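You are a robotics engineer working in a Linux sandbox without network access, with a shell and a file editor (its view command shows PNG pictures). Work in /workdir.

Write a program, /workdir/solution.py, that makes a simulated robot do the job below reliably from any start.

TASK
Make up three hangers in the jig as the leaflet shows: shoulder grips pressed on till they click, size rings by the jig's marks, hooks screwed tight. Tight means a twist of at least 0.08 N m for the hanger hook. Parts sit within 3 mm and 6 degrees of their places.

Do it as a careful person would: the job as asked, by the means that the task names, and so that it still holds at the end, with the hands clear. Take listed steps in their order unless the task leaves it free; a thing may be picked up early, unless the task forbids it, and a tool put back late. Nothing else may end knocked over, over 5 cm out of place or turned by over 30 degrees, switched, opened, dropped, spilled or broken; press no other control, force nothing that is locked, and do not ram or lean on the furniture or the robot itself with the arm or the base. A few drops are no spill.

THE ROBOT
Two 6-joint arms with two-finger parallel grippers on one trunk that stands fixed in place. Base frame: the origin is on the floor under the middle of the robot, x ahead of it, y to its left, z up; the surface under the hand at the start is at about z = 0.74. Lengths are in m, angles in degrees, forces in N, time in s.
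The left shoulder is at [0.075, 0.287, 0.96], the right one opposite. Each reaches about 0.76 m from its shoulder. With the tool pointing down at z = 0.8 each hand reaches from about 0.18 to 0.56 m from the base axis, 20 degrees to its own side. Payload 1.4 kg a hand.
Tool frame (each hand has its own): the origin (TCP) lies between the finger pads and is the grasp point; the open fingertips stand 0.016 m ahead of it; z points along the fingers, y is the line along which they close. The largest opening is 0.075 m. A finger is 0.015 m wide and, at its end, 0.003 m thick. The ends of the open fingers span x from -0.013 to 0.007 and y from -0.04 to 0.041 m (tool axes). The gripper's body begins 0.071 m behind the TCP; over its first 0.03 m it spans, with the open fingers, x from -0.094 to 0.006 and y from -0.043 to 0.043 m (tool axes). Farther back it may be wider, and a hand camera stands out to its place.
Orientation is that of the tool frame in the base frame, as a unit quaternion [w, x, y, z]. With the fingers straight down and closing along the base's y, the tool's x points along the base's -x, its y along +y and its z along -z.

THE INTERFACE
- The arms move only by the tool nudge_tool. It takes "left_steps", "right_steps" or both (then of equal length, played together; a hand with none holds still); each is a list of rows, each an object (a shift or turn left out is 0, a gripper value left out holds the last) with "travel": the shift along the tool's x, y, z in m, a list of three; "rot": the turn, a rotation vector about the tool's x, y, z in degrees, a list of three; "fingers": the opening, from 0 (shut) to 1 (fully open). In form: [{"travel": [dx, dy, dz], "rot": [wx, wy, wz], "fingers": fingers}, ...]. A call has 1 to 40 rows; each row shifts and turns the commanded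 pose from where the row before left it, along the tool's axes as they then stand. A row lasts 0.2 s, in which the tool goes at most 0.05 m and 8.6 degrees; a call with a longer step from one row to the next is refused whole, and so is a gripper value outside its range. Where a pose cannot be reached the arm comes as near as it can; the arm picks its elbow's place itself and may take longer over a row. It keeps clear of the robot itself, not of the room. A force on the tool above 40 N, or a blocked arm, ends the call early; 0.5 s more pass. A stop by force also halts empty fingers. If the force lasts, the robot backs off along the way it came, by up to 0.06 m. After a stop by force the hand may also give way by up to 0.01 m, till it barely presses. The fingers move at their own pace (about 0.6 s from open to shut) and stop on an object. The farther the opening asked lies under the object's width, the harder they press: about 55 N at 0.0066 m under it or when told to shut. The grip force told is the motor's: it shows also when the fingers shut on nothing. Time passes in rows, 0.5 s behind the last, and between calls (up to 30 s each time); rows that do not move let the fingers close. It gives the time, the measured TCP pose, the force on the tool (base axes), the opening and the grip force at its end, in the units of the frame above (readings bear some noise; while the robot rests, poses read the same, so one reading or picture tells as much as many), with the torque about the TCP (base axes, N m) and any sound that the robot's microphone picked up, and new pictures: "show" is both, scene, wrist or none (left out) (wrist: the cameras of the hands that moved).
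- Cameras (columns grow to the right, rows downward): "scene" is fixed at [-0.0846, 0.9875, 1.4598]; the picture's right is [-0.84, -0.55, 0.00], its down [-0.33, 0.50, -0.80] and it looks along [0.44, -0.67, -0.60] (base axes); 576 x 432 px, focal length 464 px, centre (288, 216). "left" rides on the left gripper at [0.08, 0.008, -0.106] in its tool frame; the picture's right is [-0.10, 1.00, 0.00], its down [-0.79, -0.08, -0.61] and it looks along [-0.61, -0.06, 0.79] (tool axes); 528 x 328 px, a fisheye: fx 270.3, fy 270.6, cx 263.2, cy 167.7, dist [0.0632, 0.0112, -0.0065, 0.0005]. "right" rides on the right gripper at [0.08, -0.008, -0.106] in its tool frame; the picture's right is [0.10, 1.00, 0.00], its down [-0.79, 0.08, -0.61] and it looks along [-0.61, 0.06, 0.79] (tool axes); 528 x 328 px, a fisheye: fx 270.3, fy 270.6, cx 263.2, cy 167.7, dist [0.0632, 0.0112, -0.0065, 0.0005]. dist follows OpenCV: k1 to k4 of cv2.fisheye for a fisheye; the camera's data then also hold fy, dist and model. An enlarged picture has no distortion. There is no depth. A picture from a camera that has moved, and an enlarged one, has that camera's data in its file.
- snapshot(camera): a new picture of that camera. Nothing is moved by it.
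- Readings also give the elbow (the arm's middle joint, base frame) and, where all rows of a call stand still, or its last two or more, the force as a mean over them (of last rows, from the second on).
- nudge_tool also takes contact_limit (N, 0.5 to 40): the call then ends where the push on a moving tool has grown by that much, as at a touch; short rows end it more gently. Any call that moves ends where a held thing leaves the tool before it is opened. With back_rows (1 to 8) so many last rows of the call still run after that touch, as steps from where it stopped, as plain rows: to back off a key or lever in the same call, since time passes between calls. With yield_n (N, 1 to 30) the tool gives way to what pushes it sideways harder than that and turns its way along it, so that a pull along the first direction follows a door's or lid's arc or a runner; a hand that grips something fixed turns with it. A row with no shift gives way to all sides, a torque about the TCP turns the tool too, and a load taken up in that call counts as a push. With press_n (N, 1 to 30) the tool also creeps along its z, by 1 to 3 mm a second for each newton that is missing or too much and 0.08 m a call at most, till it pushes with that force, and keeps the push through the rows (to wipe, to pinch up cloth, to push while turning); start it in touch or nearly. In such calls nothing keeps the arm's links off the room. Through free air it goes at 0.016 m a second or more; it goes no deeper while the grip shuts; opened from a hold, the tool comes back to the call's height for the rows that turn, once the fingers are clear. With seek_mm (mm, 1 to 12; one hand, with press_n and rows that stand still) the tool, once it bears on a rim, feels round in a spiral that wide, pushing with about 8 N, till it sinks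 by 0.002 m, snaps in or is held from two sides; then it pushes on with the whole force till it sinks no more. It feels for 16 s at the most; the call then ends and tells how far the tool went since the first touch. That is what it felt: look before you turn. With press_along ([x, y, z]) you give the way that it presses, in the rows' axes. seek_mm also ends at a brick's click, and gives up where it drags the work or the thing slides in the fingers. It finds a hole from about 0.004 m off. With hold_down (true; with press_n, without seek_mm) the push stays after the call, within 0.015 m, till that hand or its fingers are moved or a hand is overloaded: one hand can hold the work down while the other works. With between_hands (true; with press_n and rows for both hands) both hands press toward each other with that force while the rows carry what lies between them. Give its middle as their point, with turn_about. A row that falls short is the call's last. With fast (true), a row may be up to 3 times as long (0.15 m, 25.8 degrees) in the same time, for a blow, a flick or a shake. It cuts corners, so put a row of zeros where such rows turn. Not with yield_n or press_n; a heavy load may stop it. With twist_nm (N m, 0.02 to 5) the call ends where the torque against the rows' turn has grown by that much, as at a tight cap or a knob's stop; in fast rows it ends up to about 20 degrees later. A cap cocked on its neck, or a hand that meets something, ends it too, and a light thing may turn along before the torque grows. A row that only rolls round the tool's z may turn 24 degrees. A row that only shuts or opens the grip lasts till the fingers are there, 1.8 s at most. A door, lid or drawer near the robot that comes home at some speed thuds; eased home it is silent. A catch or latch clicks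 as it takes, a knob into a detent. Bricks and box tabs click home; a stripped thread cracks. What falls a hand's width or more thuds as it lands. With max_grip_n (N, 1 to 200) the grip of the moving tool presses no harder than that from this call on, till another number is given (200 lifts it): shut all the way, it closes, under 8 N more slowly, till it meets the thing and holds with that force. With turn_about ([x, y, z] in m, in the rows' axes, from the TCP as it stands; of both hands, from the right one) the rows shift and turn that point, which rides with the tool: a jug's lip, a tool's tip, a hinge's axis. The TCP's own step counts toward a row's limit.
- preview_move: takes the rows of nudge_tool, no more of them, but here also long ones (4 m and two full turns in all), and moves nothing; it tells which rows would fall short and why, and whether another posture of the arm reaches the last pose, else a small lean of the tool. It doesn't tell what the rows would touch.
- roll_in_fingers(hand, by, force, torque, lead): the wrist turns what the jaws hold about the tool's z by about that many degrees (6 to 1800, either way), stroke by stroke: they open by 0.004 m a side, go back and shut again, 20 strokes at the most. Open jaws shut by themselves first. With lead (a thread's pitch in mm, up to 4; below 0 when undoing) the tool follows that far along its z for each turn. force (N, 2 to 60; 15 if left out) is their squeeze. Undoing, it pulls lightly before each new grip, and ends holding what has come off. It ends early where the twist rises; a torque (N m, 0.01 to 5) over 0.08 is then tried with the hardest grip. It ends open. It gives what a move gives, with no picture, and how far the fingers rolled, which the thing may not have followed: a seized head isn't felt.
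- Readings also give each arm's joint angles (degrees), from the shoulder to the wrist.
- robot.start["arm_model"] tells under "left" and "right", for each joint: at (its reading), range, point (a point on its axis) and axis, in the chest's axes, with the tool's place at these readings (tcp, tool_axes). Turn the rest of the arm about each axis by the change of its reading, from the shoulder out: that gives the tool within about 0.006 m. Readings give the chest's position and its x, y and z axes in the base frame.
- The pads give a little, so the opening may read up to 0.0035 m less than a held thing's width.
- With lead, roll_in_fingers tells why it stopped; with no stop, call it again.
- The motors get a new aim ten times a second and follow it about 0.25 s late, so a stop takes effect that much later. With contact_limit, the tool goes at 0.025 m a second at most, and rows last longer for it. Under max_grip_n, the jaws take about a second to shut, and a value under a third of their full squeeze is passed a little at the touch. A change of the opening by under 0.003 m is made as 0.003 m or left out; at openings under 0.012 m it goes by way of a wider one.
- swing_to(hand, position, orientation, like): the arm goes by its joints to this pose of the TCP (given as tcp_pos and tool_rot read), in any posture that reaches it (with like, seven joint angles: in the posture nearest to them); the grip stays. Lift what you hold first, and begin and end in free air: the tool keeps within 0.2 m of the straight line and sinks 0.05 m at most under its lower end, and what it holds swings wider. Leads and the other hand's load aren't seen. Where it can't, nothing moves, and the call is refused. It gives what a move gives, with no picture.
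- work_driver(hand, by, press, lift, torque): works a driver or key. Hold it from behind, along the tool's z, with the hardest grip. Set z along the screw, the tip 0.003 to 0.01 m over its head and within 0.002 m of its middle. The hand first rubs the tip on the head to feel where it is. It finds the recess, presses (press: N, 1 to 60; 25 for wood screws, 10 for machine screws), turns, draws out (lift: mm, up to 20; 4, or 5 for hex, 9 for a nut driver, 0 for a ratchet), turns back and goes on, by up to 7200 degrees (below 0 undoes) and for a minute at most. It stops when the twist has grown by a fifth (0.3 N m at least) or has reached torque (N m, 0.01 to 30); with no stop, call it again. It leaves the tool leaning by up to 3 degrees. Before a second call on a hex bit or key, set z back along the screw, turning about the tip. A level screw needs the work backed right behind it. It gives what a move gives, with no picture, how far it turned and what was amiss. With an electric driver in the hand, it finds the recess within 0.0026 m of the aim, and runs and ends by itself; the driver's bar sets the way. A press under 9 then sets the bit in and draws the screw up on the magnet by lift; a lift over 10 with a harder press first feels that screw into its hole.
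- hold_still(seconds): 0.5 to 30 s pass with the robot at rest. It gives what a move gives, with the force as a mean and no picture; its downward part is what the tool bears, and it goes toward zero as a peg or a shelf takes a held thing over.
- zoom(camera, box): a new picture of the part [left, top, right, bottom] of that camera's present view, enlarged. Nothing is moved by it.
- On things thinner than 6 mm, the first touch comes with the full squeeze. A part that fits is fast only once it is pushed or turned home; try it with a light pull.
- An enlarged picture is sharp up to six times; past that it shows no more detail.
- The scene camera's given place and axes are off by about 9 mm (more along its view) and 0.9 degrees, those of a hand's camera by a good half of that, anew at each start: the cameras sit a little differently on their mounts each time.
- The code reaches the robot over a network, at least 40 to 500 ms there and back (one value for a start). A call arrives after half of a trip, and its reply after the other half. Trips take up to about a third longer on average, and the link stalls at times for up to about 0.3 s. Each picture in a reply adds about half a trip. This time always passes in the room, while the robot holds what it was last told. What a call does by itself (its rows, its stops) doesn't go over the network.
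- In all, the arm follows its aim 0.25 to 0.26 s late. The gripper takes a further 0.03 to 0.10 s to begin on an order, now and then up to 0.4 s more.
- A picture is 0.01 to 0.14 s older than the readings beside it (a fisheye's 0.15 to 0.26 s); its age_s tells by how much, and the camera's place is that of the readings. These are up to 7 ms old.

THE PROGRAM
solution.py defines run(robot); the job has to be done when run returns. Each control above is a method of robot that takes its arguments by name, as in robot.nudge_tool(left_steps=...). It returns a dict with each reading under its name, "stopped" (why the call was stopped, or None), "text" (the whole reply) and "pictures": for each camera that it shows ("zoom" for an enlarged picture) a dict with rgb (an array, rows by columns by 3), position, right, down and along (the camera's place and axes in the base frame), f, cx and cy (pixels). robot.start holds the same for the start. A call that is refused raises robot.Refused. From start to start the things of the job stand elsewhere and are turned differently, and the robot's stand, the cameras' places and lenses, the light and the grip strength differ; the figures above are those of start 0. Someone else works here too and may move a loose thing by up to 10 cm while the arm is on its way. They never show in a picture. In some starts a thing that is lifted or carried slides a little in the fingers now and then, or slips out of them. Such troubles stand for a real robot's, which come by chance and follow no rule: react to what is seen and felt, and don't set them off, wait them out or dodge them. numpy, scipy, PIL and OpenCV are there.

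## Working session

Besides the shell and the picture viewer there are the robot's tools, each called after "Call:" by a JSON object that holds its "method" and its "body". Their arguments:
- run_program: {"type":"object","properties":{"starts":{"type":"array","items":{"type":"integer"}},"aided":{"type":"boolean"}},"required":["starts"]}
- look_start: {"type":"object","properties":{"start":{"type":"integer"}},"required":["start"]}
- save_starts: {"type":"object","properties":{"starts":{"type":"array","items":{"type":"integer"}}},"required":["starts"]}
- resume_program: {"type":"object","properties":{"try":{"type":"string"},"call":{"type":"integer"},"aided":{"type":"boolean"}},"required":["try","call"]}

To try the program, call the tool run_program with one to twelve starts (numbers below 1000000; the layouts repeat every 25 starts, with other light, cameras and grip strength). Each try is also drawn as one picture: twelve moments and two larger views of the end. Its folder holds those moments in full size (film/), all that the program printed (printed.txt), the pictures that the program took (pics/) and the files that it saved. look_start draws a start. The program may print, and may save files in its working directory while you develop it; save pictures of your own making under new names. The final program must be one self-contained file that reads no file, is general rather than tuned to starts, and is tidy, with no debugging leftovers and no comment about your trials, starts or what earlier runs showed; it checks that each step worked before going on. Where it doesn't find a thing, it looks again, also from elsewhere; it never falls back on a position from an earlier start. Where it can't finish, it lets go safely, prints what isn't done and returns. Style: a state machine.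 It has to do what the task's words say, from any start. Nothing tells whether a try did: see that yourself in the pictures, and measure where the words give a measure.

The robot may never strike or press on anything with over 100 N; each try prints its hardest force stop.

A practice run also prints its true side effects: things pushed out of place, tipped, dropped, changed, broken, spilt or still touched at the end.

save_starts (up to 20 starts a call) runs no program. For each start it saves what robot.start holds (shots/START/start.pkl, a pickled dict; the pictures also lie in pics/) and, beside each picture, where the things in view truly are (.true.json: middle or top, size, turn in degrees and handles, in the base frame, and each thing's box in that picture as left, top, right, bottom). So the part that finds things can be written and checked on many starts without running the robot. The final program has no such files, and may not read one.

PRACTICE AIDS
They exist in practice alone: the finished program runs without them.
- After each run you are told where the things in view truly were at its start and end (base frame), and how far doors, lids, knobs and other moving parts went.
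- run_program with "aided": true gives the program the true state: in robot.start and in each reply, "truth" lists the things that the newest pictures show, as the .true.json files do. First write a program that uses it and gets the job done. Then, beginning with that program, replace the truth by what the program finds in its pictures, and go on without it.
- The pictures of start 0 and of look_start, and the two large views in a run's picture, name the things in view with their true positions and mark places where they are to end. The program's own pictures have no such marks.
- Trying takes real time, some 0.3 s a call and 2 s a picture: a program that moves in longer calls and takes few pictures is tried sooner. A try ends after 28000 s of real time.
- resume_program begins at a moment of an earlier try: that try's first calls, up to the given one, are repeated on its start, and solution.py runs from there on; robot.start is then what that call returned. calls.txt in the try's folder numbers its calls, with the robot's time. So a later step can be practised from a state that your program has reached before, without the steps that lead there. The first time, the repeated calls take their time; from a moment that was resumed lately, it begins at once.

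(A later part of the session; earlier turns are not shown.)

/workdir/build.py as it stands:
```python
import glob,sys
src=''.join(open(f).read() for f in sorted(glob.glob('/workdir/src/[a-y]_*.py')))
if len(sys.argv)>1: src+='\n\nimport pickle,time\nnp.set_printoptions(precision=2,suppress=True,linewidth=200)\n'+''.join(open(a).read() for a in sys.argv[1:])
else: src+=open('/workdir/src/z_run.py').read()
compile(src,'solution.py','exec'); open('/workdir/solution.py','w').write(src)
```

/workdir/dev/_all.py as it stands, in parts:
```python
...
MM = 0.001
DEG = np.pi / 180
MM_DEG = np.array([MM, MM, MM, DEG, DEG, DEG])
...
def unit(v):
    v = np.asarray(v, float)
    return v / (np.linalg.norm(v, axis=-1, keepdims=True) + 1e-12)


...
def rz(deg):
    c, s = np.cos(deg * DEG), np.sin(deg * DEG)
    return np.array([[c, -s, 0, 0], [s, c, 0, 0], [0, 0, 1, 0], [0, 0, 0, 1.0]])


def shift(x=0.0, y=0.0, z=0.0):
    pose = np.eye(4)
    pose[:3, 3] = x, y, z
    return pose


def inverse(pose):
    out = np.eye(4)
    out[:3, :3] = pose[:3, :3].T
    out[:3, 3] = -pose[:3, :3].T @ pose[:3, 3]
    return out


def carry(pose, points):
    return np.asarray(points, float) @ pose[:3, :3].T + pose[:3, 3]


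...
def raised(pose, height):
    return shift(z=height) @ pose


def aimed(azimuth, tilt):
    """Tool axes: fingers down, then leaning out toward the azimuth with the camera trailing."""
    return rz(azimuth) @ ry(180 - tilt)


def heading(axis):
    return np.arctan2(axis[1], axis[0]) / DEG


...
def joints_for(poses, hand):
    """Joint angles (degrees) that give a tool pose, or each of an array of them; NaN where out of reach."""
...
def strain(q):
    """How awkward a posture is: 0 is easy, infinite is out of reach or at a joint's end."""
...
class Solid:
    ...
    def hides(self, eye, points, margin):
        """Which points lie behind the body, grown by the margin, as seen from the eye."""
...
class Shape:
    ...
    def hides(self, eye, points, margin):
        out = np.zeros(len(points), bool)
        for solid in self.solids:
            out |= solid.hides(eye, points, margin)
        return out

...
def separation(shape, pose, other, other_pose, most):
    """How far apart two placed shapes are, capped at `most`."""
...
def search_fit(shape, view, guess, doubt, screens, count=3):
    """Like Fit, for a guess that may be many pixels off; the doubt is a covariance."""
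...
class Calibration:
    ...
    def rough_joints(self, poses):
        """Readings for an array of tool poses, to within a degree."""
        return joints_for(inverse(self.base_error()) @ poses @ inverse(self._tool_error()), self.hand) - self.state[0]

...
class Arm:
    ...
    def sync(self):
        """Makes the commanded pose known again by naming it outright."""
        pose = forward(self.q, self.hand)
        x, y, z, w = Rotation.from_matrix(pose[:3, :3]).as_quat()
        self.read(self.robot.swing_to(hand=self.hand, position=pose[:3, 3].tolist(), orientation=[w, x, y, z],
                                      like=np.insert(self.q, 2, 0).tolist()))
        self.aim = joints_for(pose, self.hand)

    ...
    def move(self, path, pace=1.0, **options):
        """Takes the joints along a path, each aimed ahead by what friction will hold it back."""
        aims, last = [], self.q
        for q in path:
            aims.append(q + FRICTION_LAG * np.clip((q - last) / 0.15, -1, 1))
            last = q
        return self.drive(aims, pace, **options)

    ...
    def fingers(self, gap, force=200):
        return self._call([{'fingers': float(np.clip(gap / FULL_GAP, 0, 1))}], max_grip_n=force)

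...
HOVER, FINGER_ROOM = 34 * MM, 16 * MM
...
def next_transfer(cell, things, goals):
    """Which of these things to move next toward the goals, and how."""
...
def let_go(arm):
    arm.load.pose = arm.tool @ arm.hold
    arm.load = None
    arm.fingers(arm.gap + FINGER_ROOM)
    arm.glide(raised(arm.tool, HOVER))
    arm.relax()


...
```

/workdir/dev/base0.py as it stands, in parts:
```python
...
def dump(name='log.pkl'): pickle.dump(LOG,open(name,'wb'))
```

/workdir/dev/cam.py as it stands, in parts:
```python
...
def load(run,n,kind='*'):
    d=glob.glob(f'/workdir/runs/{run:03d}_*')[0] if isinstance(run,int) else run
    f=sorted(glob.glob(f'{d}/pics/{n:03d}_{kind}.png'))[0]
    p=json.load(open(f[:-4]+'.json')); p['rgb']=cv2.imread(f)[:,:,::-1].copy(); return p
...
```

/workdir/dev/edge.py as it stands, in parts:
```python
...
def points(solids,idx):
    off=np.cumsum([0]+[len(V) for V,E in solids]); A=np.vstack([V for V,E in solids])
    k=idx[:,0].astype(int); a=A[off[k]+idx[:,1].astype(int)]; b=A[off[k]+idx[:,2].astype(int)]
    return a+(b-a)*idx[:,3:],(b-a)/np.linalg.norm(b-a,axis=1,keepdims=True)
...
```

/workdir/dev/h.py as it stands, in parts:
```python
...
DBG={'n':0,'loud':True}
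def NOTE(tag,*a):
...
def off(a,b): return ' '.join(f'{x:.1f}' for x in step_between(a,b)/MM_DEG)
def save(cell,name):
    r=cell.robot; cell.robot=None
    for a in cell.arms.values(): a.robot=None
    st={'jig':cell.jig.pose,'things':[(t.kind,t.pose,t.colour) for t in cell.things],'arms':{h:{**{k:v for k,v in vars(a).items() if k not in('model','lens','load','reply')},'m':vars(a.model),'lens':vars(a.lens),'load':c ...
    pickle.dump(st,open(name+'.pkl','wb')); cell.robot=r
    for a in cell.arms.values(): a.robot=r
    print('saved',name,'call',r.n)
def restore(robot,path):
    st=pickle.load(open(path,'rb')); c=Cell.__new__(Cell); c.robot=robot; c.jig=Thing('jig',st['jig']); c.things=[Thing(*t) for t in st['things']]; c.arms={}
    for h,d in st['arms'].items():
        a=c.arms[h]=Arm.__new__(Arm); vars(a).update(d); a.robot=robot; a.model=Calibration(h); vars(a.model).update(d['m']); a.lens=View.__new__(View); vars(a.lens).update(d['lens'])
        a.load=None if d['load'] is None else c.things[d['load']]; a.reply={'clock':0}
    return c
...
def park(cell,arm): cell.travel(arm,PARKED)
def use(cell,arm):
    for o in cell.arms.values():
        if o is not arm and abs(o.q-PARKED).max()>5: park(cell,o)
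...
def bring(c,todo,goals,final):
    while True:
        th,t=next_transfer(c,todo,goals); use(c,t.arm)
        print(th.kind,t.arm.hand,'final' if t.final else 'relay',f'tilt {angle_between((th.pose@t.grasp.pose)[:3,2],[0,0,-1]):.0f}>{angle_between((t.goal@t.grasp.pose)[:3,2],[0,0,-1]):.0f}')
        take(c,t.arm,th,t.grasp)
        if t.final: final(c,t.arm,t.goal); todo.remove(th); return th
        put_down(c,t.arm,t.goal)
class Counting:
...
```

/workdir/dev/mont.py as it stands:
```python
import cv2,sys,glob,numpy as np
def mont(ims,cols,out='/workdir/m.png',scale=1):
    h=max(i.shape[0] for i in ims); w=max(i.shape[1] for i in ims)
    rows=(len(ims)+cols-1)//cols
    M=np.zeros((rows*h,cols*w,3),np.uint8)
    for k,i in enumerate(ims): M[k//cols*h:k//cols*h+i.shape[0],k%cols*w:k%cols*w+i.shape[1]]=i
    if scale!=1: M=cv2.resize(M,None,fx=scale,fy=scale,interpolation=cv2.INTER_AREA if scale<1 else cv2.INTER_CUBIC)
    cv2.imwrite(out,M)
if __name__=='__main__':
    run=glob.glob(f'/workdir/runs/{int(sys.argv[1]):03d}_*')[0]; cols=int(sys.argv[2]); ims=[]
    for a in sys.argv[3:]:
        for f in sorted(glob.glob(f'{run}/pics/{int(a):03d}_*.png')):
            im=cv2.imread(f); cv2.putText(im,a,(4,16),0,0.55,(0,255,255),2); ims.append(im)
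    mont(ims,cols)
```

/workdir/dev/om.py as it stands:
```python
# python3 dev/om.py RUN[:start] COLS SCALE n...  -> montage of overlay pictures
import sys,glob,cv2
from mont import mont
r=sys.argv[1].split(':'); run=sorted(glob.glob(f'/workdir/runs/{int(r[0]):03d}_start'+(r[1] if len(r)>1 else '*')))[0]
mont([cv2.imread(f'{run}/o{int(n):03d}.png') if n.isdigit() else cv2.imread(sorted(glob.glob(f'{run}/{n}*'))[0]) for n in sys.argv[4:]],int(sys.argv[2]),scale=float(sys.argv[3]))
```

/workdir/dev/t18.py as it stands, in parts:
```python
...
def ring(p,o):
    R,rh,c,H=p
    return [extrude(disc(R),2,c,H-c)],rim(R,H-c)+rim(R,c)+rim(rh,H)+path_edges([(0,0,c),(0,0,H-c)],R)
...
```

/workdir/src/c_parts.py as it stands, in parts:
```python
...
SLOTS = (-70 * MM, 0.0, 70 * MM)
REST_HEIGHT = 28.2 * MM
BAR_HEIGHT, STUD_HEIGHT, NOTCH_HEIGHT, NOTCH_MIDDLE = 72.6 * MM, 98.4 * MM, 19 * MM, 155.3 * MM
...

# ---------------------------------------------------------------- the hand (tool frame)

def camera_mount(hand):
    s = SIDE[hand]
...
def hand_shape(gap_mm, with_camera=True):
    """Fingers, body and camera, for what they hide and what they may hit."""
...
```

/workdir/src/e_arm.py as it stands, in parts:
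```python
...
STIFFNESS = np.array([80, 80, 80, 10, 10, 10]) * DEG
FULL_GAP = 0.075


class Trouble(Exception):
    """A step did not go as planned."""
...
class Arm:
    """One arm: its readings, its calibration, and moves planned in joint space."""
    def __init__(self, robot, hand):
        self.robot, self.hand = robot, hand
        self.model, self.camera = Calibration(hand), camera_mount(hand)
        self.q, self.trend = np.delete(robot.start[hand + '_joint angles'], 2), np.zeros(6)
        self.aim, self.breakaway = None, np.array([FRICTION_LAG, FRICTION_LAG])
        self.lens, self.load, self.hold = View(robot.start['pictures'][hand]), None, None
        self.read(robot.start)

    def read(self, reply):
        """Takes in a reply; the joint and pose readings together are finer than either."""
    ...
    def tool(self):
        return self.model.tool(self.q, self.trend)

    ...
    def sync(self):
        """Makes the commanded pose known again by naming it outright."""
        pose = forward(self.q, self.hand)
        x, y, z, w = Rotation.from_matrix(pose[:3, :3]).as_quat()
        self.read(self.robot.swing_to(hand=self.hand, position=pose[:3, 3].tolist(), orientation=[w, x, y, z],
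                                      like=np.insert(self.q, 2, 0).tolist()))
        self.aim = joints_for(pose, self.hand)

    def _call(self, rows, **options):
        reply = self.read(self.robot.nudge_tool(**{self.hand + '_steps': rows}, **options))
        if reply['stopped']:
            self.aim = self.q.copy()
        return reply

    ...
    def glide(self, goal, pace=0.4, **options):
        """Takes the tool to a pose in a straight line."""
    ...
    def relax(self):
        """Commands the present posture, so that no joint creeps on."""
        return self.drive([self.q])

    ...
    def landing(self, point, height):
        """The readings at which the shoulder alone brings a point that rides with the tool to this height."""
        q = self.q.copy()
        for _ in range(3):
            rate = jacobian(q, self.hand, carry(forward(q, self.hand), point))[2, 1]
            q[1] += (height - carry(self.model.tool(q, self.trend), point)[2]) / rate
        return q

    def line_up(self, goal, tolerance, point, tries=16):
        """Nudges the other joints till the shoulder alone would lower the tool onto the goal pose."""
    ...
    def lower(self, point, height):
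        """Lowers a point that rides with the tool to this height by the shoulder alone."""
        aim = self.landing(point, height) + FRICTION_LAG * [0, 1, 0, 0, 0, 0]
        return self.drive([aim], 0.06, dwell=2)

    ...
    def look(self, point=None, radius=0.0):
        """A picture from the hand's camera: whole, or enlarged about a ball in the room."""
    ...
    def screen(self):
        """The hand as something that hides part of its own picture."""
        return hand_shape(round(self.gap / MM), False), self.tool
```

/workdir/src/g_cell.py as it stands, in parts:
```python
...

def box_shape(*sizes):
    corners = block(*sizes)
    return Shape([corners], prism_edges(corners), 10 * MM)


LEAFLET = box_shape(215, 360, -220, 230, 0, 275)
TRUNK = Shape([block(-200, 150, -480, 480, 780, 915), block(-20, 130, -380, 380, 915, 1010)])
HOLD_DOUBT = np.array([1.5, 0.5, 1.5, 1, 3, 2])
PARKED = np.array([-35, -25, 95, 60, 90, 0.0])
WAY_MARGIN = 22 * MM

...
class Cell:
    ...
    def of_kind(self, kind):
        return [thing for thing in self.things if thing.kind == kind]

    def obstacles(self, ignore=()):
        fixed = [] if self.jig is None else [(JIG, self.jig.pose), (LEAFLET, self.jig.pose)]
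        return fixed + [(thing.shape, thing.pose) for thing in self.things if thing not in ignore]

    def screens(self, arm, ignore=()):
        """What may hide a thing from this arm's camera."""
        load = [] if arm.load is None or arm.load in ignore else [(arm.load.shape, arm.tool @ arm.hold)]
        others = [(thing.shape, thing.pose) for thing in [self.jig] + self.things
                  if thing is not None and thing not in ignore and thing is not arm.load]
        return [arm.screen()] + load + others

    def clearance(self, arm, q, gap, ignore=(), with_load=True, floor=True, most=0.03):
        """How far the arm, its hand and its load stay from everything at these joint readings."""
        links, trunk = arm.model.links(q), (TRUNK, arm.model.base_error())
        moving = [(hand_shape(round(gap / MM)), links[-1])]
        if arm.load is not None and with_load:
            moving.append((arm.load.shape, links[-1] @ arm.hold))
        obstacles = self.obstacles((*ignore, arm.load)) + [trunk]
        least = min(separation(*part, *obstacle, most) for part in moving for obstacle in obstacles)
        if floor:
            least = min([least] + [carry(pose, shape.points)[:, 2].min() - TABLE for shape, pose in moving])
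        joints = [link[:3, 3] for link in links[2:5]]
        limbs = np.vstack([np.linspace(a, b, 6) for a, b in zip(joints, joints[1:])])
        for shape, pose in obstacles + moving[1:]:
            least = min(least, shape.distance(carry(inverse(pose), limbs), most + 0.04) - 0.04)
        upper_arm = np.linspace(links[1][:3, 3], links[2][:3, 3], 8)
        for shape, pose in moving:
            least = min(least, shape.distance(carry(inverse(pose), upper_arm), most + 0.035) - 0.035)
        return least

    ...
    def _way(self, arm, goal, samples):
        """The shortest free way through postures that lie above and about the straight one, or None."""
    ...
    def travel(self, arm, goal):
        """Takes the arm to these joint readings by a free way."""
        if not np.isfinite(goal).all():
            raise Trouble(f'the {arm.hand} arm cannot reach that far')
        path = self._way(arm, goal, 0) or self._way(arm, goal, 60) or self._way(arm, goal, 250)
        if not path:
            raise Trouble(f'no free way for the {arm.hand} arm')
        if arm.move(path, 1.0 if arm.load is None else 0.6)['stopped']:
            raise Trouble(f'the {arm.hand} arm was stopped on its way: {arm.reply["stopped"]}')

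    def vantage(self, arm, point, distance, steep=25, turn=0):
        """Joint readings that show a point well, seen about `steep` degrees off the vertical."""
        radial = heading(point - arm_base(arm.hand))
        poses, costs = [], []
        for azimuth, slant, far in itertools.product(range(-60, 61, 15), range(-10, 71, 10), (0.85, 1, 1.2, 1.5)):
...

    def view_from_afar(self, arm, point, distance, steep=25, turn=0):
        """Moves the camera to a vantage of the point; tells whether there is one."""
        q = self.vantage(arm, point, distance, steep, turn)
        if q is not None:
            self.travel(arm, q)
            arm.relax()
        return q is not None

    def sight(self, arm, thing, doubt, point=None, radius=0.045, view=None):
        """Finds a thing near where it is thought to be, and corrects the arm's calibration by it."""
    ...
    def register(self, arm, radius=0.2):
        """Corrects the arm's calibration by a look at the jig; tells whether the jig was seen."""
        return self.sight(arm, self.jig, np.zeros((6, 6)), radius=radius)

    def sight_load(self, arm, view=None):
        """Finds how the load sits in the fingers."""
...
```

```bash
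cd /workdir
python3 - <<'E'
s=open('src/g_cell.py').read()
s=s.replace('''PARKED = np.array''','''LIMBS = {1: box_shape(-38, 38, -45, 45, 40, 290), 2: box_shape(-92, 25, -42, 42, -20, 250),
         3: box_shape(-40, 40, -42, 42, -20, 105)}
PARKED = np.array''')
s=s.replace('''        least = min(separation(*part, *obstacle, most) for part in moving for obstacle in obstacles)
''','''        if with_load:
            obstacles += self.other(arm).body()
        least = min(separation(*part, *obstacle, most) for part in moving for obstacle in obstacles)
''')
s=s.replace('''    def obstacles(self''','''    def other(self, arm):
        return self.arms['left' if arm.hand == 'right' else 'right']

    def obstacles(self''')
s=s.replace('''        return [arm.screen()] + load + others''','''        return [arm.screen(), self.other(arm).screen()] + load + others''')
i=s.index('LIMBS = '); j=s.index('PARKED = ')
limbs=s[i:j]; s=s[:i]+s[j:]
i=s.index('def box_shape'); j=s.index('LEAFLET = ')
box=s[i:j]; s=s[:i]+s[j:]
open('src/g_cell.py','w').write(s)
p=open('src/c_parts.py').read()
p=p.replace("# ---------------------------------------------------------------- the hand (tool frame)\n\n","# ---------------------------------------------------------------- the robot (link and tool frames)\n\n"+box+limbs+"\n\n")
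open('src/c_parts.py','w').write(p)
s=open('src/e_arm.py').read()
s+='''
    def body(self):
        """The arm and its hand as placed shapes; none while it is parked out of the way."""
        if abs(self.q - PARKED).max() < 5:
            return []
        links = self.model.links(self.q)
        return [(hand_shape(round(self.gap / MM)), links[-1])] + [(shape, links[k]) for k, shape in LIMBS.items()]
'''
s=s.replace("FULL_GAP = 0.075\n","FULL_GAP = 0.075\nPARKED = np.array([-35, -25, 95, 60, 90, 0.0])\n")
open('src/e_arm.py','w').write(s)
s=open('src/g_cell.py').read()
s=s.replace("PARKED = np.array([-35, -25, 95, 60, 90, 0.0])\n","")
s=s.replace('''    def view_from_afar(''','''    def side_vantage(self, arm, points, across):
        """Joint readings from which these points are in sight, seen at an angle to a level direction; or None."""
        middle, poses, costs = points.mean(0), [], []
        for azimuth, dip, far, aside, under in itertools.product(range(0, 360, 12), (12, 22, 32), (0.2, 0.26, 0.33, 0.42),
                                                                 (-25, 0, 25), (0, 25)):
            camera = aimed(azimuth + aside, 90 - dip - 23 - under) @ arm.camera
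            camera[:3, 3] = middle - aimed(azimuth, 90 - dip)[:3, 2] * far
            poses.append(camera @ inverse(arm.camera))
            costs.append(far / (abs(np.sin((azimuth - heading(across)) * DEG)) + 0.01) / 0.1 + dip / 30
                         + abs(aside) / 80 + under / 80)
        joints = arm.model.rough_joints(np.array(poses))
        costs, screens = np.array(costs) + strain(joints), self.screens(arm)[2:] + self.other(arm).body()
        for k in np.argsort(costs)[:300]:
            eye = (poses[k] @ arm.camera)[:3, 3]
            if np.isfinite(costs[k]) and not any(shape.hides(*(carry(inverse(pose), p) for p in (eye, points)), 0).any()
                                                 for shape, pose in screens):
                if self.clearance(arm, joints[k], arm.gap, most=0.06) > 0.05:
                    return joints[k]
        return None

    def view_from_afar(''')
open('src/g_cell.py','w').write(s)
E
cat > dev/x4.py <<'E'
def relative(cell,eye_arm,arm,bar):
    """offset (load origin - stud tip) in one picture, and the ray"""
    tip=carry(bar.pose,[0,0,STUD_HEIGHT]); load=arm.load; load.pose=arm.tool@arm.hold
    view=eye_arm.look(tip-[0,0,.005],.05); pts=[]
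    for th,P,d in((bar,[0,0,STUD_HEIGHT],[1.5,1.5,1.5,.3,.5,.3]),(load,[0,0,0],[1.5,1.5,1.5,2,2,.1 if load.kind=='ring' else 3])):
        fit=search_fit(th.shape,view,th.pose,np.diag((np.array(d)*MM_DEG)**2),cell.screens(eye_arm,[th])); NOTE('sight',th,view,fit)
        pts.append(carry(fit.pose,P))
    eye=view.pose[:3,3]; r=[unit(p-eye) for p in pts]; dist=np.linalg.norm(pts[0]-eye)
    return pts[1]-pts[0],r[0],r[1],dist
def combine(obs,prior):
    A=np.eye(3)/(2*MM)**2; b=A@prior
    for d,r0,r1,dist in obs:
        W=(np.eye(3)-np.outer(r1,r1))/(.1*MM)**2; A=A+W; b=b+W@(dist*(r1-r0))
    return np.linalg.solve(A,b)
def ring_test(cell,arm,goal):
    bar=min(cell.of_kind('bar'),key=lambda b:abs(b.pose[0,3]-goal[0,3])); ring=arm.load; helper=cell.other(arm); touch=raised(goal,6*MM)
    cell.travel(arm,arm.joints(raised(touch@inverse(arm.hold),22*MM))); arm.relax()
    cell.register(arm); cell.sight_load(arm)
    arm.glide(raised(touch@inverse(arm.hold),6*MM)); arm.relax(); cell.register(arm)
    tip=touch[:3,3]; eye=(arm.tool@arm.camera)[:3,3]
    q=cell.side_vantage(helper,np.array([tip+[0,0,.002],tip+[0,0,.006]]),tip-eye); cell.travel(helper,q); helper.relax(); cell.register(helper)
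    print('helper',(helper.tool@helper.camera)[:3,3]-tip,'own',eye-tip)
    P=arm.hold[:3,3]
    for k in range(3):
        obs=[relative(cell,e,arm,bar) for e in(arm,helper)]; here=carry(arm.tool,P); prior=here-tip
        d=combine(obs,prior); print('prior',prior/MM,'own',obs[0][0]/MM,'helper',obs[1][0]/MM,'both',d/MM)
        touch[:3,3]=tip=here-d
        q=arm.landing(P,tip[2]); miss=carry(arm.model.tool(q,arm.trend),P)-tip
        if abs(miss).max()<.25*MM: break
        arm.line_up(touch@inverse(arm.hold),np.array([.15,.15,1,1.5,1.5,20.]),P)
    f0=arm.force
    arm.lower(P,tip[2]-6*MM); print('lowered',off(touch,arm.tool@arm.hold),arm.force-f0); arm.relax()
    obs=[relative(cell,e,arm,bar) for e in(arm,helper)]; print('both',combine(obs,carry(arm.tool,P)-tip)/MM)
    let_go(arm); ring.pose=raised(touch,BAR_HEIGHT-STUD_HEIGHT)
    g=ring.pose; cell.sight(arm,ring,np.diag((np.array([1,1,3,3,3,.1])*MM_DEG)**2)); print('released',off(g,ring.pose))
    park(cell,helper)
def run(robot):
    c=restore(Counting(robot,386),'/workdir/runs/012_start0/grips.pkl')
    for slot,col in zip(SLOTS[:0:-1],('red','green','yellow')):
        bring(c,[r for r in c.of_kind('ring') if r.colour==col],[c.jig.pose@shift(slot,0,REST_HEIGHT+STUD_HEIGHT-6*MM)@rz(a) for a in range(0,360,20)],ring_test)
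    save(c,'rings')
E
python3 build.py dev/h.py dev/x4.py
```

```text
(no output)
```

Call:
{"method": "resume_program", "body": {"try": "012_start0", "call": 386}}

```text
start 0: the program crashed; ended at 652 s after 8 calls; force stops 0; side effects: none; picture: runs/013_start0/film.png
truly, at the start (base frame, m): hanger bar middle [0.416, 0.489, 0.746], turned -177.0 degrees; red size ring middle [0.272, -0.26, 0.747], turned -74.0 degrees; hanger bar middle [0.413, 0.645, 0.746], turned 174.0 degrees; green size ring middle [0.3, -0.168, 0.747], turned 92.0 degrees; hanger bar middle [0.411, -0.052, 0.746], turned 3.0 degrees; yellow size ring middle [0.319, -0.21, 0.747], turned -114.0 degrees; hanger hook middle [0.57, -0.222, 0.794], turned -92.0 degrees; shoulder grip middle [0.246, 0.37, 0.748], turned -170.0 degrees; shoulder grip middle [0.263, 0.311, 0.748], turned 101.0 degrees; hanger hook middle [0.5, -0.22, 0.794], turned -92.0 degrees; shoulder grip middle [0.285, 0.253, 0.748], turned -109.0 degrees; shoulder grip middle [0.246, 0.145, 0.748], turned -146.0 degrees; hanger hook middle [0.43, -0.218, 0.794], turned -92.0 degrees; shoulder grip middle [0.312, 0.183, 0.748], turned 148.0 degrees; shoulder grip middle [0.256, 0.071, 0.748], turned -119.0 degrees; hook holder middle [0.5, -0.22, 0.751], turned -92.0 degrees
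truly, at the end (base frame, m): hanger bar middle [0.515, 0.219, 0.819], turned 90.0 degrees; red size ring middle [0.286, -0.264, 0.747], turned -70.0 degrees; hanger bar middle [0.445, 0.221, 0.819], turned 90.0 degrees; green size ring middle [0.3, -0.168, 0.747], turned 92.0 degrees; hanger bar middle [0.375, 0.225, 0.824], turned 90.0 degrees; yellow size ring middle [0.319, -0.21, 0.747], turned -114.0 degrees; hanger hook middle [0.57, -0.222, 0.794], turned -92.0 degrees; shoulder grip middle [0.246, 0.37, 0.748], turned -170.0 degrees; shoulder grip middle [0.263, 0.311, 0.748], turned 101.0 degrees; hanger hook middle [0.5, -0.22, 0.794], turned -92.0 degrees; shoulder grip middle [0.285, 0.253, 0.748], turned -109.0 degrees; shoulder grip middle [0.446, 0.065, 0.789], turned 90.0 degrees; hanger hook middle [0.43, -0.218, 0.794], turned -92.0 degrees; shoulder grip middle [0.515, 0.375, 0.789], turned -90.0 degrees; shoulder grip middle [0.256, 0.071, 0.748], turned -119.0 degrees; hook holder middle [0.5, -0.22, 0.751], turned -92.0 degrees
ring left final tilt 36>36
1 sight ring 0.92/170 2.8 -0.0 7.6 -1.4 -0.1 0.2
2 sight ring 0.23/116 5.0 -0.2 1.4 1.3 -0.1 1.4
Traceback (most recent call last):
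  File "solution.py", line 1470, in run
    bring(c,[r for r in c.of_kind('ring') if r.colour==col],[c.jig.pose@shift(slot,0,REST_HEIGHT+STUD_HEIGHT-6*MM)@rz(a) for a in range(0,360,20)],ring_test)
    ~~~~~^^^^^^^^^^^^^^^^^^^^^^^^^^^^^^^^^^^^^^^^^^^^^^^^^^^^^^^^^^^^^^^^^^^^^^^^^^^^^^^^^^^^^^^^^^^^^^^^^^^^^^^^^^^^^^^^^^^^^^^^^^^^^^^^^^^^^^^^^^^^^^^^^^^^
  File "solution.py", line 1423, in bring
    take(c,t.arm,th,t.grasp)
    ~~~~^^^^^^^^^^^^^^^^^^^^
  File "solution.py", line 1310, in take
    raise Trouble(f'the {thing.kind} is not where it was')
<run_path>.Trouble: the ring is not where it was
```

```bash
cd /workdir && rm -f m.png && python3 dev/om.py 13 2 1 1 2; cut -c1-150 runs/013_start0/calls.txt | tail -9
```

```text
386 632.4 s zoom
387 638.4 s nudge_tool
388 639.5 s nudge_tool
389 646.8 s nudge_tool
390 647.8 s nudge_tool
391 648.1 s zoom
392 650.5 s nudge_tool
393 651.5 s nudge_tool
394 651.8 s zoom
```

View /workdir/m.png

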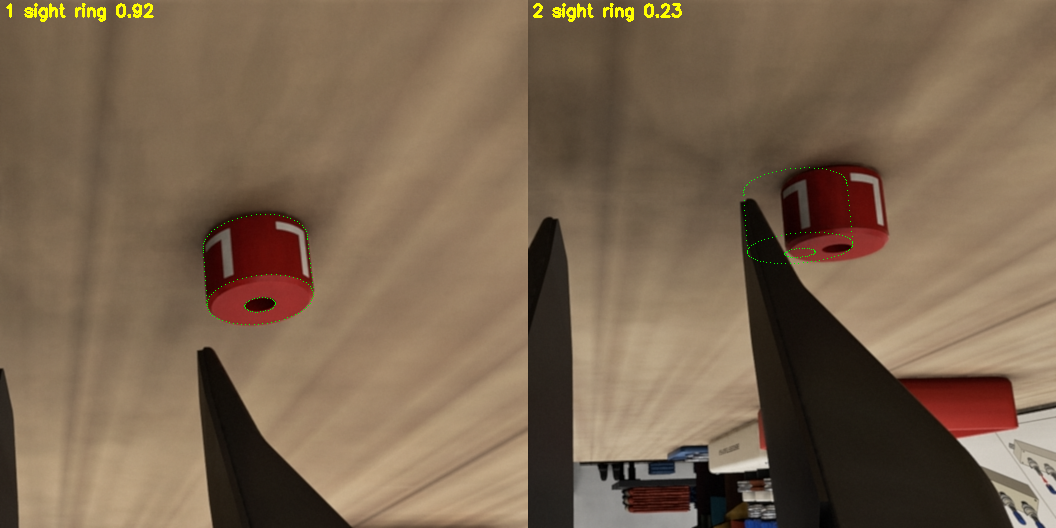

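```bash
cd /workdir && cat > dev/x5.py <<'E'
def run(robot):
    c=restore(Counting(robot,386),'/workdir/runs/012_start0/grips.pkl')
    th,t=next_transfer(c,[r for r in c.of_kind('ring') if r.colour=='red'],[c.jig.pose@shift(SLOTS[2],0,REST_HEIGHT+STUD_HEIGHT-6*MM)@rz(a) for a in range(0,360,20)])
    use(c,t.arm); a=t.arm; print(a.q,a.aim)
    g=a.joints(raised(th.pose@t.grasp.pose,HOVER)); c.travel(a,g); print(g,a.aim,a.q,a.reply['text'])
    a.relax(); print(a.q); a.relax(); print(a.q); a.sync(); a.move([g]); print(a.q,a.reply['text'][:200])
E
python3 build.py dev/h.py dev/x5.py
```

```text
(no output)
```

Call:
{"method": "resume_program", "body": {"try": "012_start0", "call": 386}}

```text
start 0: the program ran to its end; ended at 650 s after 6 calls; force stops 0; side effects: none; picture: runs/014_start0/film.png
truly, at the start (base frame, m): hanger bar middle [0.416, 0.489, 0.746], turned -177.0 degrees; red size ring middle [0.272, -0.26, 0.747], turned -74.0 degrees; hanger bar middle [0.413, 0.645, 0.746], turned 174.0 degrees; green size ring middle [0.3, -0.168, 0.747], turned 92.0 degrees; hanger bar middle [0.411, -0.052, 0.746], turned 3.0 degrees; yellow size ring middle [0.319, -0.21, 0.747], turned -114.0 degrees; hanger hook middle [0.57, -0.222, 0.794], turned -92.0 degrees; shoulder grip middle [0.246, 0.37, 0.748], turned -170.0 degrees; shoulder grip middle [0.263, 0.311, 0.748], turned 101.0 degrees; hanger hook middle [0.5, -0.22, 0.794], turned -92.0 degrees; shoulder grip middle [0.285, 0.253, 0.748], turned -109.0 degrees; shoulder grip middle [0.246, 0.145, 0.748], turned -146.0 degrees; hanger hook middle [0.43, -0.218, 0.794], turned -92.0 degrees; shoulder grip middle [0.312, 0.183, 0.748], turned 148.0 degrees; shoulder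 grip middle [0.256, 0.071, 0.748], turned -119.0 degrees; hook holder middle [0.5, -0.22, 0.751], turned -92.0 degrees
truly, at the end (base frame, m): hanger bar middle [0.515, 0.219, 0.819], turned 90.0 degrees; red size ring middle [0.272, -0.26, 0.747], turned -74.0 degrees; hanger bar middle [0.445, 0.221, 0.819], turned 90.0 degrees; green size ring middle [0.3, -0.168, 0.747], turned 92.0 degrees; hanger bar middle [0.375, 0.225, 0.824], turned 90.0 degrees; yellow size ring middle [0.319, -0.21, 0.747], turned -114.0 degrees; hanger hook middle [0.57, -0.222, 0.794], turned -92.0 degrees; shoulder grip middle [0.246, 0.37, 0.748], turned -170.0 degrees; shoulder grip middle [0.263, 0.311, 0.748], turned 101.0 degrees; hanger hook middle [0.5, -0.22, 0.794], turned -92.0 degrees; shoulder grip middle [0.285, 0.253, 0.748], turned -109.0 degrees; shoulder grip middle [0.446, 0.065, 0.789], turned 90.0 degrees; hanger hook middle [0.43, -0.218, 0.794], turned -92.0 degrees; shoulder grip middle [0.515, 0.375, 0.789], turned -90.0 degrees; shoulder grip middle [0.256, 0.071, 0.748], turned -119.0 degrees; hook holder middle [0.5, -0.22, 0.751], turned -92.0 degrees
[-34.   -25.63  96.22  59.57  90.9    0.  ] [-35.18 -26.25  95.77  59.4   90.63   0.6 ]
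[ 68.85  57.76  64.41  18.42  81.31 -10.19] [ 69.03  59.01  63.64  17.82  80.68 -10.79] [70.04 57.91 65.32 18.41 80.09 -8.9 ] clock: 645.4
left_tcp_pos: [0.2427, -0.2674, 0.8018]
left_tool_rot: [0.24, 0.62, 0.708, -0.237]
left_force: [-3.1, 5.4, 1.2]
left_ft_torque: [0.08, -0.04, 0.08]
left_finger_gap: 0.0501
left_grasp_force: 0.0
left_joint angles: [70.0, 57.9, 0.0, 65.3, 18.4, 80.1, -8.9]
left_elbow: [0.1429, 0.071, 1.1]
right_tcp_pos: [0.2935, -0.4534, 1.1543]
right_tool_rot: [0.399, 0.261, 0.868, -0.137]
right_force: [0.8, -1.0, 2.5]
right_ft_torque: [-0.02, -0.06, -0.03]
right_finger_gap: 0.0501
right_grasp_force: 0.0
right_joint angles: [-31.5, -23.5, 0.0, 93.4, 60.3, 93.2, 0.5]
right_elbow: [-0.0131, -0.2549, 1.202]
left joints allow a turn about the tool's z of: [30.0, -40.0]
chest position: [-0.0, 0.0, 0.96]
chest axes: [[1.0, 0.0, 0.0], [0.0, 1.0, 0.0], [0.0, 0.0, 1.0]]
stops so far: 2
[70.54 57.92 65.13 17.92 79.59 -8.4 ]
[71.31 57.95 65.12 17.8  79.3  -7.3 ]
[68.68 57.78 64.99 18.2  81.   -9.9 ] clock: 649.7
left_tcp_pos: [0.2605, -0.2647, 0.8053]
left_tool_rot: [0.254, 0.615, 0.711, -0.228]
left_force: [-0.3, 2.1, -2.3]
left_ft_torque: [-0.05, 0.1, -0.02]
left_finger_gap: 0.0501
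left_grasp_f
```

```bash
cd /workdir && python3 - <<'E'
s=open('src/e_arm.py').read()
s=s.replace("self.aim, self.breakaway = None, np.array","self.aim, self.synced, self.breakaway = self.q, False, np.array")
s=s.replace("        self.aim = joints_for(pose, self.hand)\n","        self.aim, self.synced = joints_for(pose, self.hand), True\n")
s=s.replace("            self.aim = self.q.copy()\n","            self.aim, self.synced = self.q.copy(), False\n")
open('src/e_arm.py','w').write(s)
s=open('src/g_cell.py').read()
s=s.replace('''        path = self._way(arm, goal, 0) or''','''        if not arm.synced:
            arm.sync()
        path = self._way(arm, goal, 0) or''')
s=s.replace('''{arm.reply["stopped"]}')

''','''{arm.reply["stopped"]}')
        if abs(arm.q - goal).max() > 2.5:
            arm.synced = False
            raise Trouble(f'the {arm.hand} arm did not arrive')

''')
open('src/g_cell.py','w').write(s)
s=open('dev/x4.py').read()
s=s.replace("grips.pkl')\n","grips.pkl')\n    for a in c.arms.values(): a.sync()\n")
open('dev/x4.py','w').write(s)
E
python3 build.py dev/h.py dev/x4.py
```

```text
(no output)
```

Call:
{"method": "resume_program", "body": {"try": "012_start0", "call": 386}}

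```text
start 0: the program ran to its end; ended at 837 s after 126 calls; force stops 0; side effects: none; picture: runs/015_start0/film.png
truly, at the start (base frame, m): hanger bar middle [0.416, 0.489, 0.746], turned -177.0 degrees; red size ring middle [0.272, -0.26, 0.747], turned -74.0 degrees; hanger bar middle [0.413, 0.645, 0.746], turned 174.0 degrees; green size ring middle [0.3, -0.168, 0.747], turned 92.0 degrees; hanger bar middle [0.411, -0.052, 0.746], turned 3.0 degrees; yellow size ring middle [0.319, -0.21, 0.747], turned -114.0 degrees; hanger hook middle [0.57, -0.222, 0.794], turned -92.0 degrees; shoulder grip middle [0.246, 0.37, 0.748], turned -170.0 degrees; shoulder grip middle [0.263, 0.311, 0.748], turned 101.0 degrees; hanger hook middle [0.5, -0.22, 0.794], turned -92.0 degrees; shoulder grip middle [0.285, 0.253, 0.748], turned -109.0 degrees; shoulder grip middle [0.246, 0.145, 0.748], turned -146.0 degrees; hanger hook middle [0.43, -0.218, 0.794], turned -92.0 degrees; shoulder grip middle [0.312, 0.183, 0.748], turned 148.0 degrees; shoulder grip middle [0.256, 0.071, 0.748], turned -119.0 degrees; hook holder middle [0.5, -0.22, 0.751], turned -92.0 degrees
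truly, at the end (base frame, m): hanger bar middle [0.515, 0.219, 0.819], turned 90.0 degrees; hanger bar middle [0.445, 0.221, 0.819], turned 90.0 degrees; green size ring middle [0.446, 0.221, 0.851], turned 89.0 degrees; hanger bar middle [0.375, 0.225, 0.824], turned 90.0 degrees; hanger hook middle [0.57, -0.222, 0.794], turned -92.0 degrees; shoulder grip middle [0.246, 0.37, 0.748], turned -170.0 degrees; shoulder grip middle [0.263, 0.311, 0.748], turned 101.0 degrees; hanger hook middle [0.5, -0.22, 0.794], turned -92.0 degrees; shoulder grip middle [0.285, 0.253, 0.748], turned -109.0 degrees; shoulder grip middle [0.446, 0.065, 0.789], turned 90.0 degrees; hanger hook middle [0.43, -0.218, 0.794], turned -92.0 degrees; shoulder grip middle [0.516, 0.375, 0.789], turned -90.0 degrees; shoulder grip middle [0.256, 0.071, 0.748], turned -119.0 degrees; hanger leaflet middle [0.728, 0.227, 0.873], turned -88.0 degrees
 sight ring 0.79/121 0.3 -0.0 -0.1 0.3 -0.1 -0.0
18 sight bar 0.91/119 2.6 4.6 3.2 -0.1 -1.5 -0.2
19 sight ring 0.67/72 -1.0 0.2 -0.4 -9.4 0.8 0.4
prior [-1.62  0.25 -1.6 ] own [-8.02  2.91  2.82] helper [-7.6 -3.2 -2.2] both [-6.02  1.34 -0.9 ]
lined 8 [ 0.02 -0.09 -0.   -1.25 -0.19  3.84]
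lowered 0.0 -0.3 0.1 0.7 -1.0 -3.9 [-2.5  0.6  2.8]
20 sight bar 0.86/188 4.0 -2.2 -1.1 -0.1 -0.5 -0.2
21 sight ring 0.84/121 0.1 0.1 0.1 0.5 -0.3 -0.0
22 sight bar 0.89/122 1.9 4.6 4.6 0.4 -0.1 0.1
23 sight ring 0.62/76 5.3 0.7 1.1 -0.3 0.0 -0.0
both [ 4.11 -1.96 -0.03]
24 sight ring 0.27/170 -5.9 -6.7 11.1 -4.2 -6.0 -0.1
released 0.0 0.0 0.0 0.0 0.0 0.0
ring left final tilt 18>18
25 sight ring 0.90/170 -0.1 0.6 4.1 0.0 0.3 0.7
26 sight ring 0.90/170 0.3 -0.8 -0.5 -0.4 -0.5 0.2
 gap 18.7 27 load ring 0.91/118 -0.5 0.6 -0.5 -0.6 0.1 0.7
28 sight jig 0.90/697 -0.4 0.4 0.1 0.1 0.1 0.2
29 load ring 0.90/119 -0.3 0.4 0.3 0.3 0.0 -0.1
30 sight jig 0.90/694 -0.0 -0.0 0.5 0.0 0.0 0.0
31 sight jig 0.86/700 0.8 -0.3 1.0 -0.1 -0.1 -0.1
helper [-0.13 -0.22  0.05] own [-0.08  0.08  0.11]
32 sight bar 0.83/204 3.7 -2.5 -3.7 -0.2 -0.1 0.2
33 sight ring 0.90/119 0.1 -0.2 -0.1 -0.3 -0.2 0.0
34 sight bar 0.85/204 2.9 5.7 0.5 -0.3 0.5 -0.4
35 sight ring 0.76/73 -0.4 -5.5 -0.8 3.9 -1.1 -0.0
prior [-2.31 -0.09  5.02] own [-5.75  1.93  8.58] helper [ -6.42 -11.81   3.64] both [-0.98 -3.05  2.1 ]
lined 3 [ 0.06 -0.01 -0.   -1.13 -0.43  2.87]
36 sight bar 0.84/210 2.3 -2.1 -2.8 -0.0 0.3 0.4
37 sight ring 0.87/119 0.0 -0.0 0.0 -0.3 -0.2 -0.0
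38 sight bar 0.85/203 2.5 5.4 0.5 -0.3 0.5 -0.5
39 sight ring 0.67/87 -0.6 -6.4 -0.7 4.9 -2.7 -0.1
prior [ 0.44 -0.11  2.2 ] own [-3.61  4.84  8.  ] helper [-4.97 -9.45  3.96] both [0.75 0.08 2.12]
lined 3 [ 0.04 -0.09 -0.   -1.14 -0.53  2.08]
40 sight bar 0.82/207 2.6 -3.1 -3.2 -0.1 0.1 0.3
41 sight ring 0.87/118 0.0 0.0 0.1 -0.2 -0.3 -0.0
42 sight bar 0.86/202 2.3 5.2 0.4 -0.3 0.5 -0.4
43 sight ring 0.68/87 -0.9 -6.3 -0.7 4.7 -2.4 -0.1
prior [ 0.48 -0.03  2.28] own [-3.98  5.7   8.54] helper [-5.29 -9.3   4.1 ] both [0.72 0.69 2.21]
lined 2 [ 0.05  0.03 -0.   -0.87 -0.61  1.84]
lowered -1.5 0.3 -6.2 1.0 1.5 -1.8 [-2.9 -0.9 -0.5]
44 sight bar 0.83/183 0.8 -2.0 -1.5 -0.5 0.5 -0.1
45 sight ring 0.85/118 -0.1 0.2 0.3 0.1 -0.4 -0.0
46 sight bar 0.86/194 2.2 5.7 0.3 -0.4 0.3 -0.5
47 sight ring 0.67/89 -0.9 -6.6 -0.9 4.8 -2.7 -0.2
both [-1.1  -0.45 -6.48]
48 sight ring 0.92/152 -0.0 0.7 3.0 -0.2 0.1 -0.0
released -0.0 0.6 2.9 -0.2 0.1 -0.0
saved rings call 512
```

```bash
cd /workdir && rm -f m.png && head -22 runs/015_start0/printed.txt | cut -c1-120; python3 dev/om.py 15 3 1 8 10 11 36 38 39
```

```text
ring left final tilt 36>36
1 sight ring 0.93/170 4.0 1.2 6.7 -1.2 0.1 0.5
2 sight ring 0.84/170 -1.1 -1.2 -0.2 -0.7 0.0 0.3
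 gap 18.2 3 load ring 0.81/121 -0.2 0.9 0.4 -0.7 0.1 0.2
4 sight jig 0.90/516 -0.8 -0.2 0.3 0.1 0.2 0.0
5 load ring 0.84/121 0.1 -0.1 -0.1 0.2 0.5 -0.0
6 sight jig 0.90/526 -0.1 0.2 0.4 -0.0 0.0 0.0
7 sight jig 0.86/700 2.5 -1.6 -0.4 -0.1 -0.1 -0.2
helper [-0.03 -0.25  0.05] own [-0.13  0.06  0.06]
8 sight bar 0.88/198 3.8 -2.6 -1.2 -0.3 -0.0 -0.2
9 sight ring 0.80/121 -0.1 0.0 0.1 -0.0 -0.1 -0.0
10 sight bar 0.90/107 0.1 2.6 0.5 0.0 0.8 0.0
11 sight ring 0.69/67 -1.1 -5.1 -2.5 -7.2 2.6 0.1
prior [-1.28  0.69  2.73] own [-5.2   2.79  4.  ] helper [-3.9  -6.97 -0.31] both [-2.04  0.71  0.11]
lined 5 [-0.1   0.06 -0.    1.1  -0.61 -2.61]
12 sight bar 0.86/197 3.3 -2.1 -1.1 -0.2 -0.5 -0.2
13 sight ring 0.80/121 0.4 -0.0 -0.1 0.3 -0.1 -0.0
14 sight bar 0.92/106 -0.4 3.7 1.7 0.5 0.6 0.2
15 sight ring 0.61/89 4.5 -4.2 -0.7 -0.4 0.6 -0.0
prior [ 0.37 -0.11  1.37] own [-1.02  1.61  4.99] helper [ 4.95 -7.21  1.59] both [ 6.05 -1.34  1.06]
lined 16 [ 1.3  -0.19  0.    0.51 -2.   -2.12]
16 sight bar 0.86/186 4.2 -2.0 -1.6 -0.3 -1.4 -0.3
```

View /workdir/m.png

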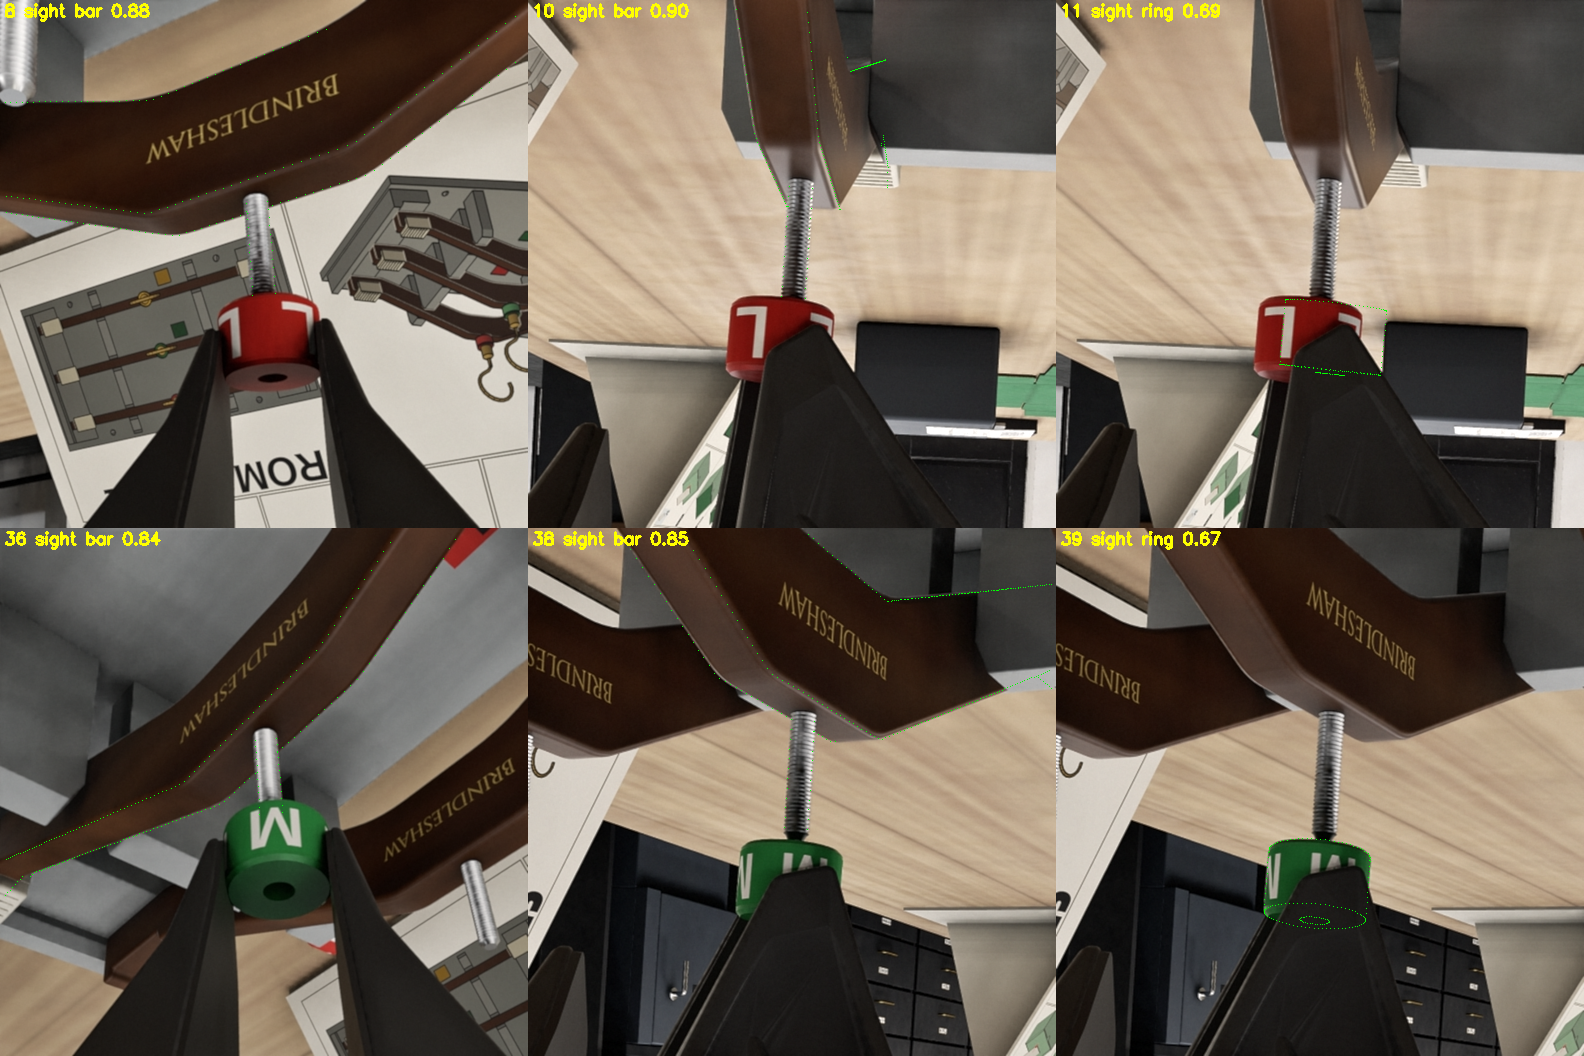

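```bash
cd /workdir
cat > dev/x6.py <<'E'
def run(robot):
    c=restore(Counting(robot,512),'/workdir/runs/015_start0/rings.pkl'); DBG['loud']=False; out=[]
    J=c.jig.pose; stud=carry(J,[0,0,.11]); grips={'left':carry(J,[.07,.155,.05]),'right':carry(J,[0,-.155,.05])}
    def shot(a,items,tag):
        vs=[a.look(p,r) for p,r in items]
        out.append(dict(tag=tag,hand=a.hand,tool=a.tool,gap=a.gap,cam=a.tool@a.camera,views=[(v.focal,v.centre,v.rgb) for v in vs]))
    for a in c.arms.values():
        use(c,a); a.fingers(.075)
        for d,steep,turn in((.2,20,0),(.2,70,0),(.22,50,-50),(.22,50,50),(.2,75,45),(.2,75,-45),(.3,5,0)):
            if c.view_from_afar(a,stud,d,steep,turn): c.register(a); shot(a,[(c.jig.middle,.2),(stud,.09),(stud,.03),(grips[a.hand],.04)],'jig')
        for d,steep,turn in((.17,70,40),(.17,70,-40),(.17,25,0)):
            if c.view_from_afar(a,grips[a.hand],d,steep,turn): c.register(a); shot(a,[(c.jig.middle,.2),(grips[a.hand],.09),(grips[a.hand],.035)],'jig')
    H=c.of_kind('holder')[0].pose; mid=carry(H,[0,0,.05])
    for a in (c.arms['right'],c.arms['left']):
        use(c,a)
        for d,steep,turn in((.2,70,0),(.2,70,-55),(.2,70,55),(.2,25,0),(.22,50,-30)):
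            if c.view_from_afar(a,mid,d,steep,turn): shot(a,[(mid,.13),(mid,.05)],'hook')
    pickle.dump(out,open('shots.pkl','wb')); print(len(out)); save(c,'end')
E
python3 build.py dev/h.py dev/x6.py
```

```text
(no output)
```

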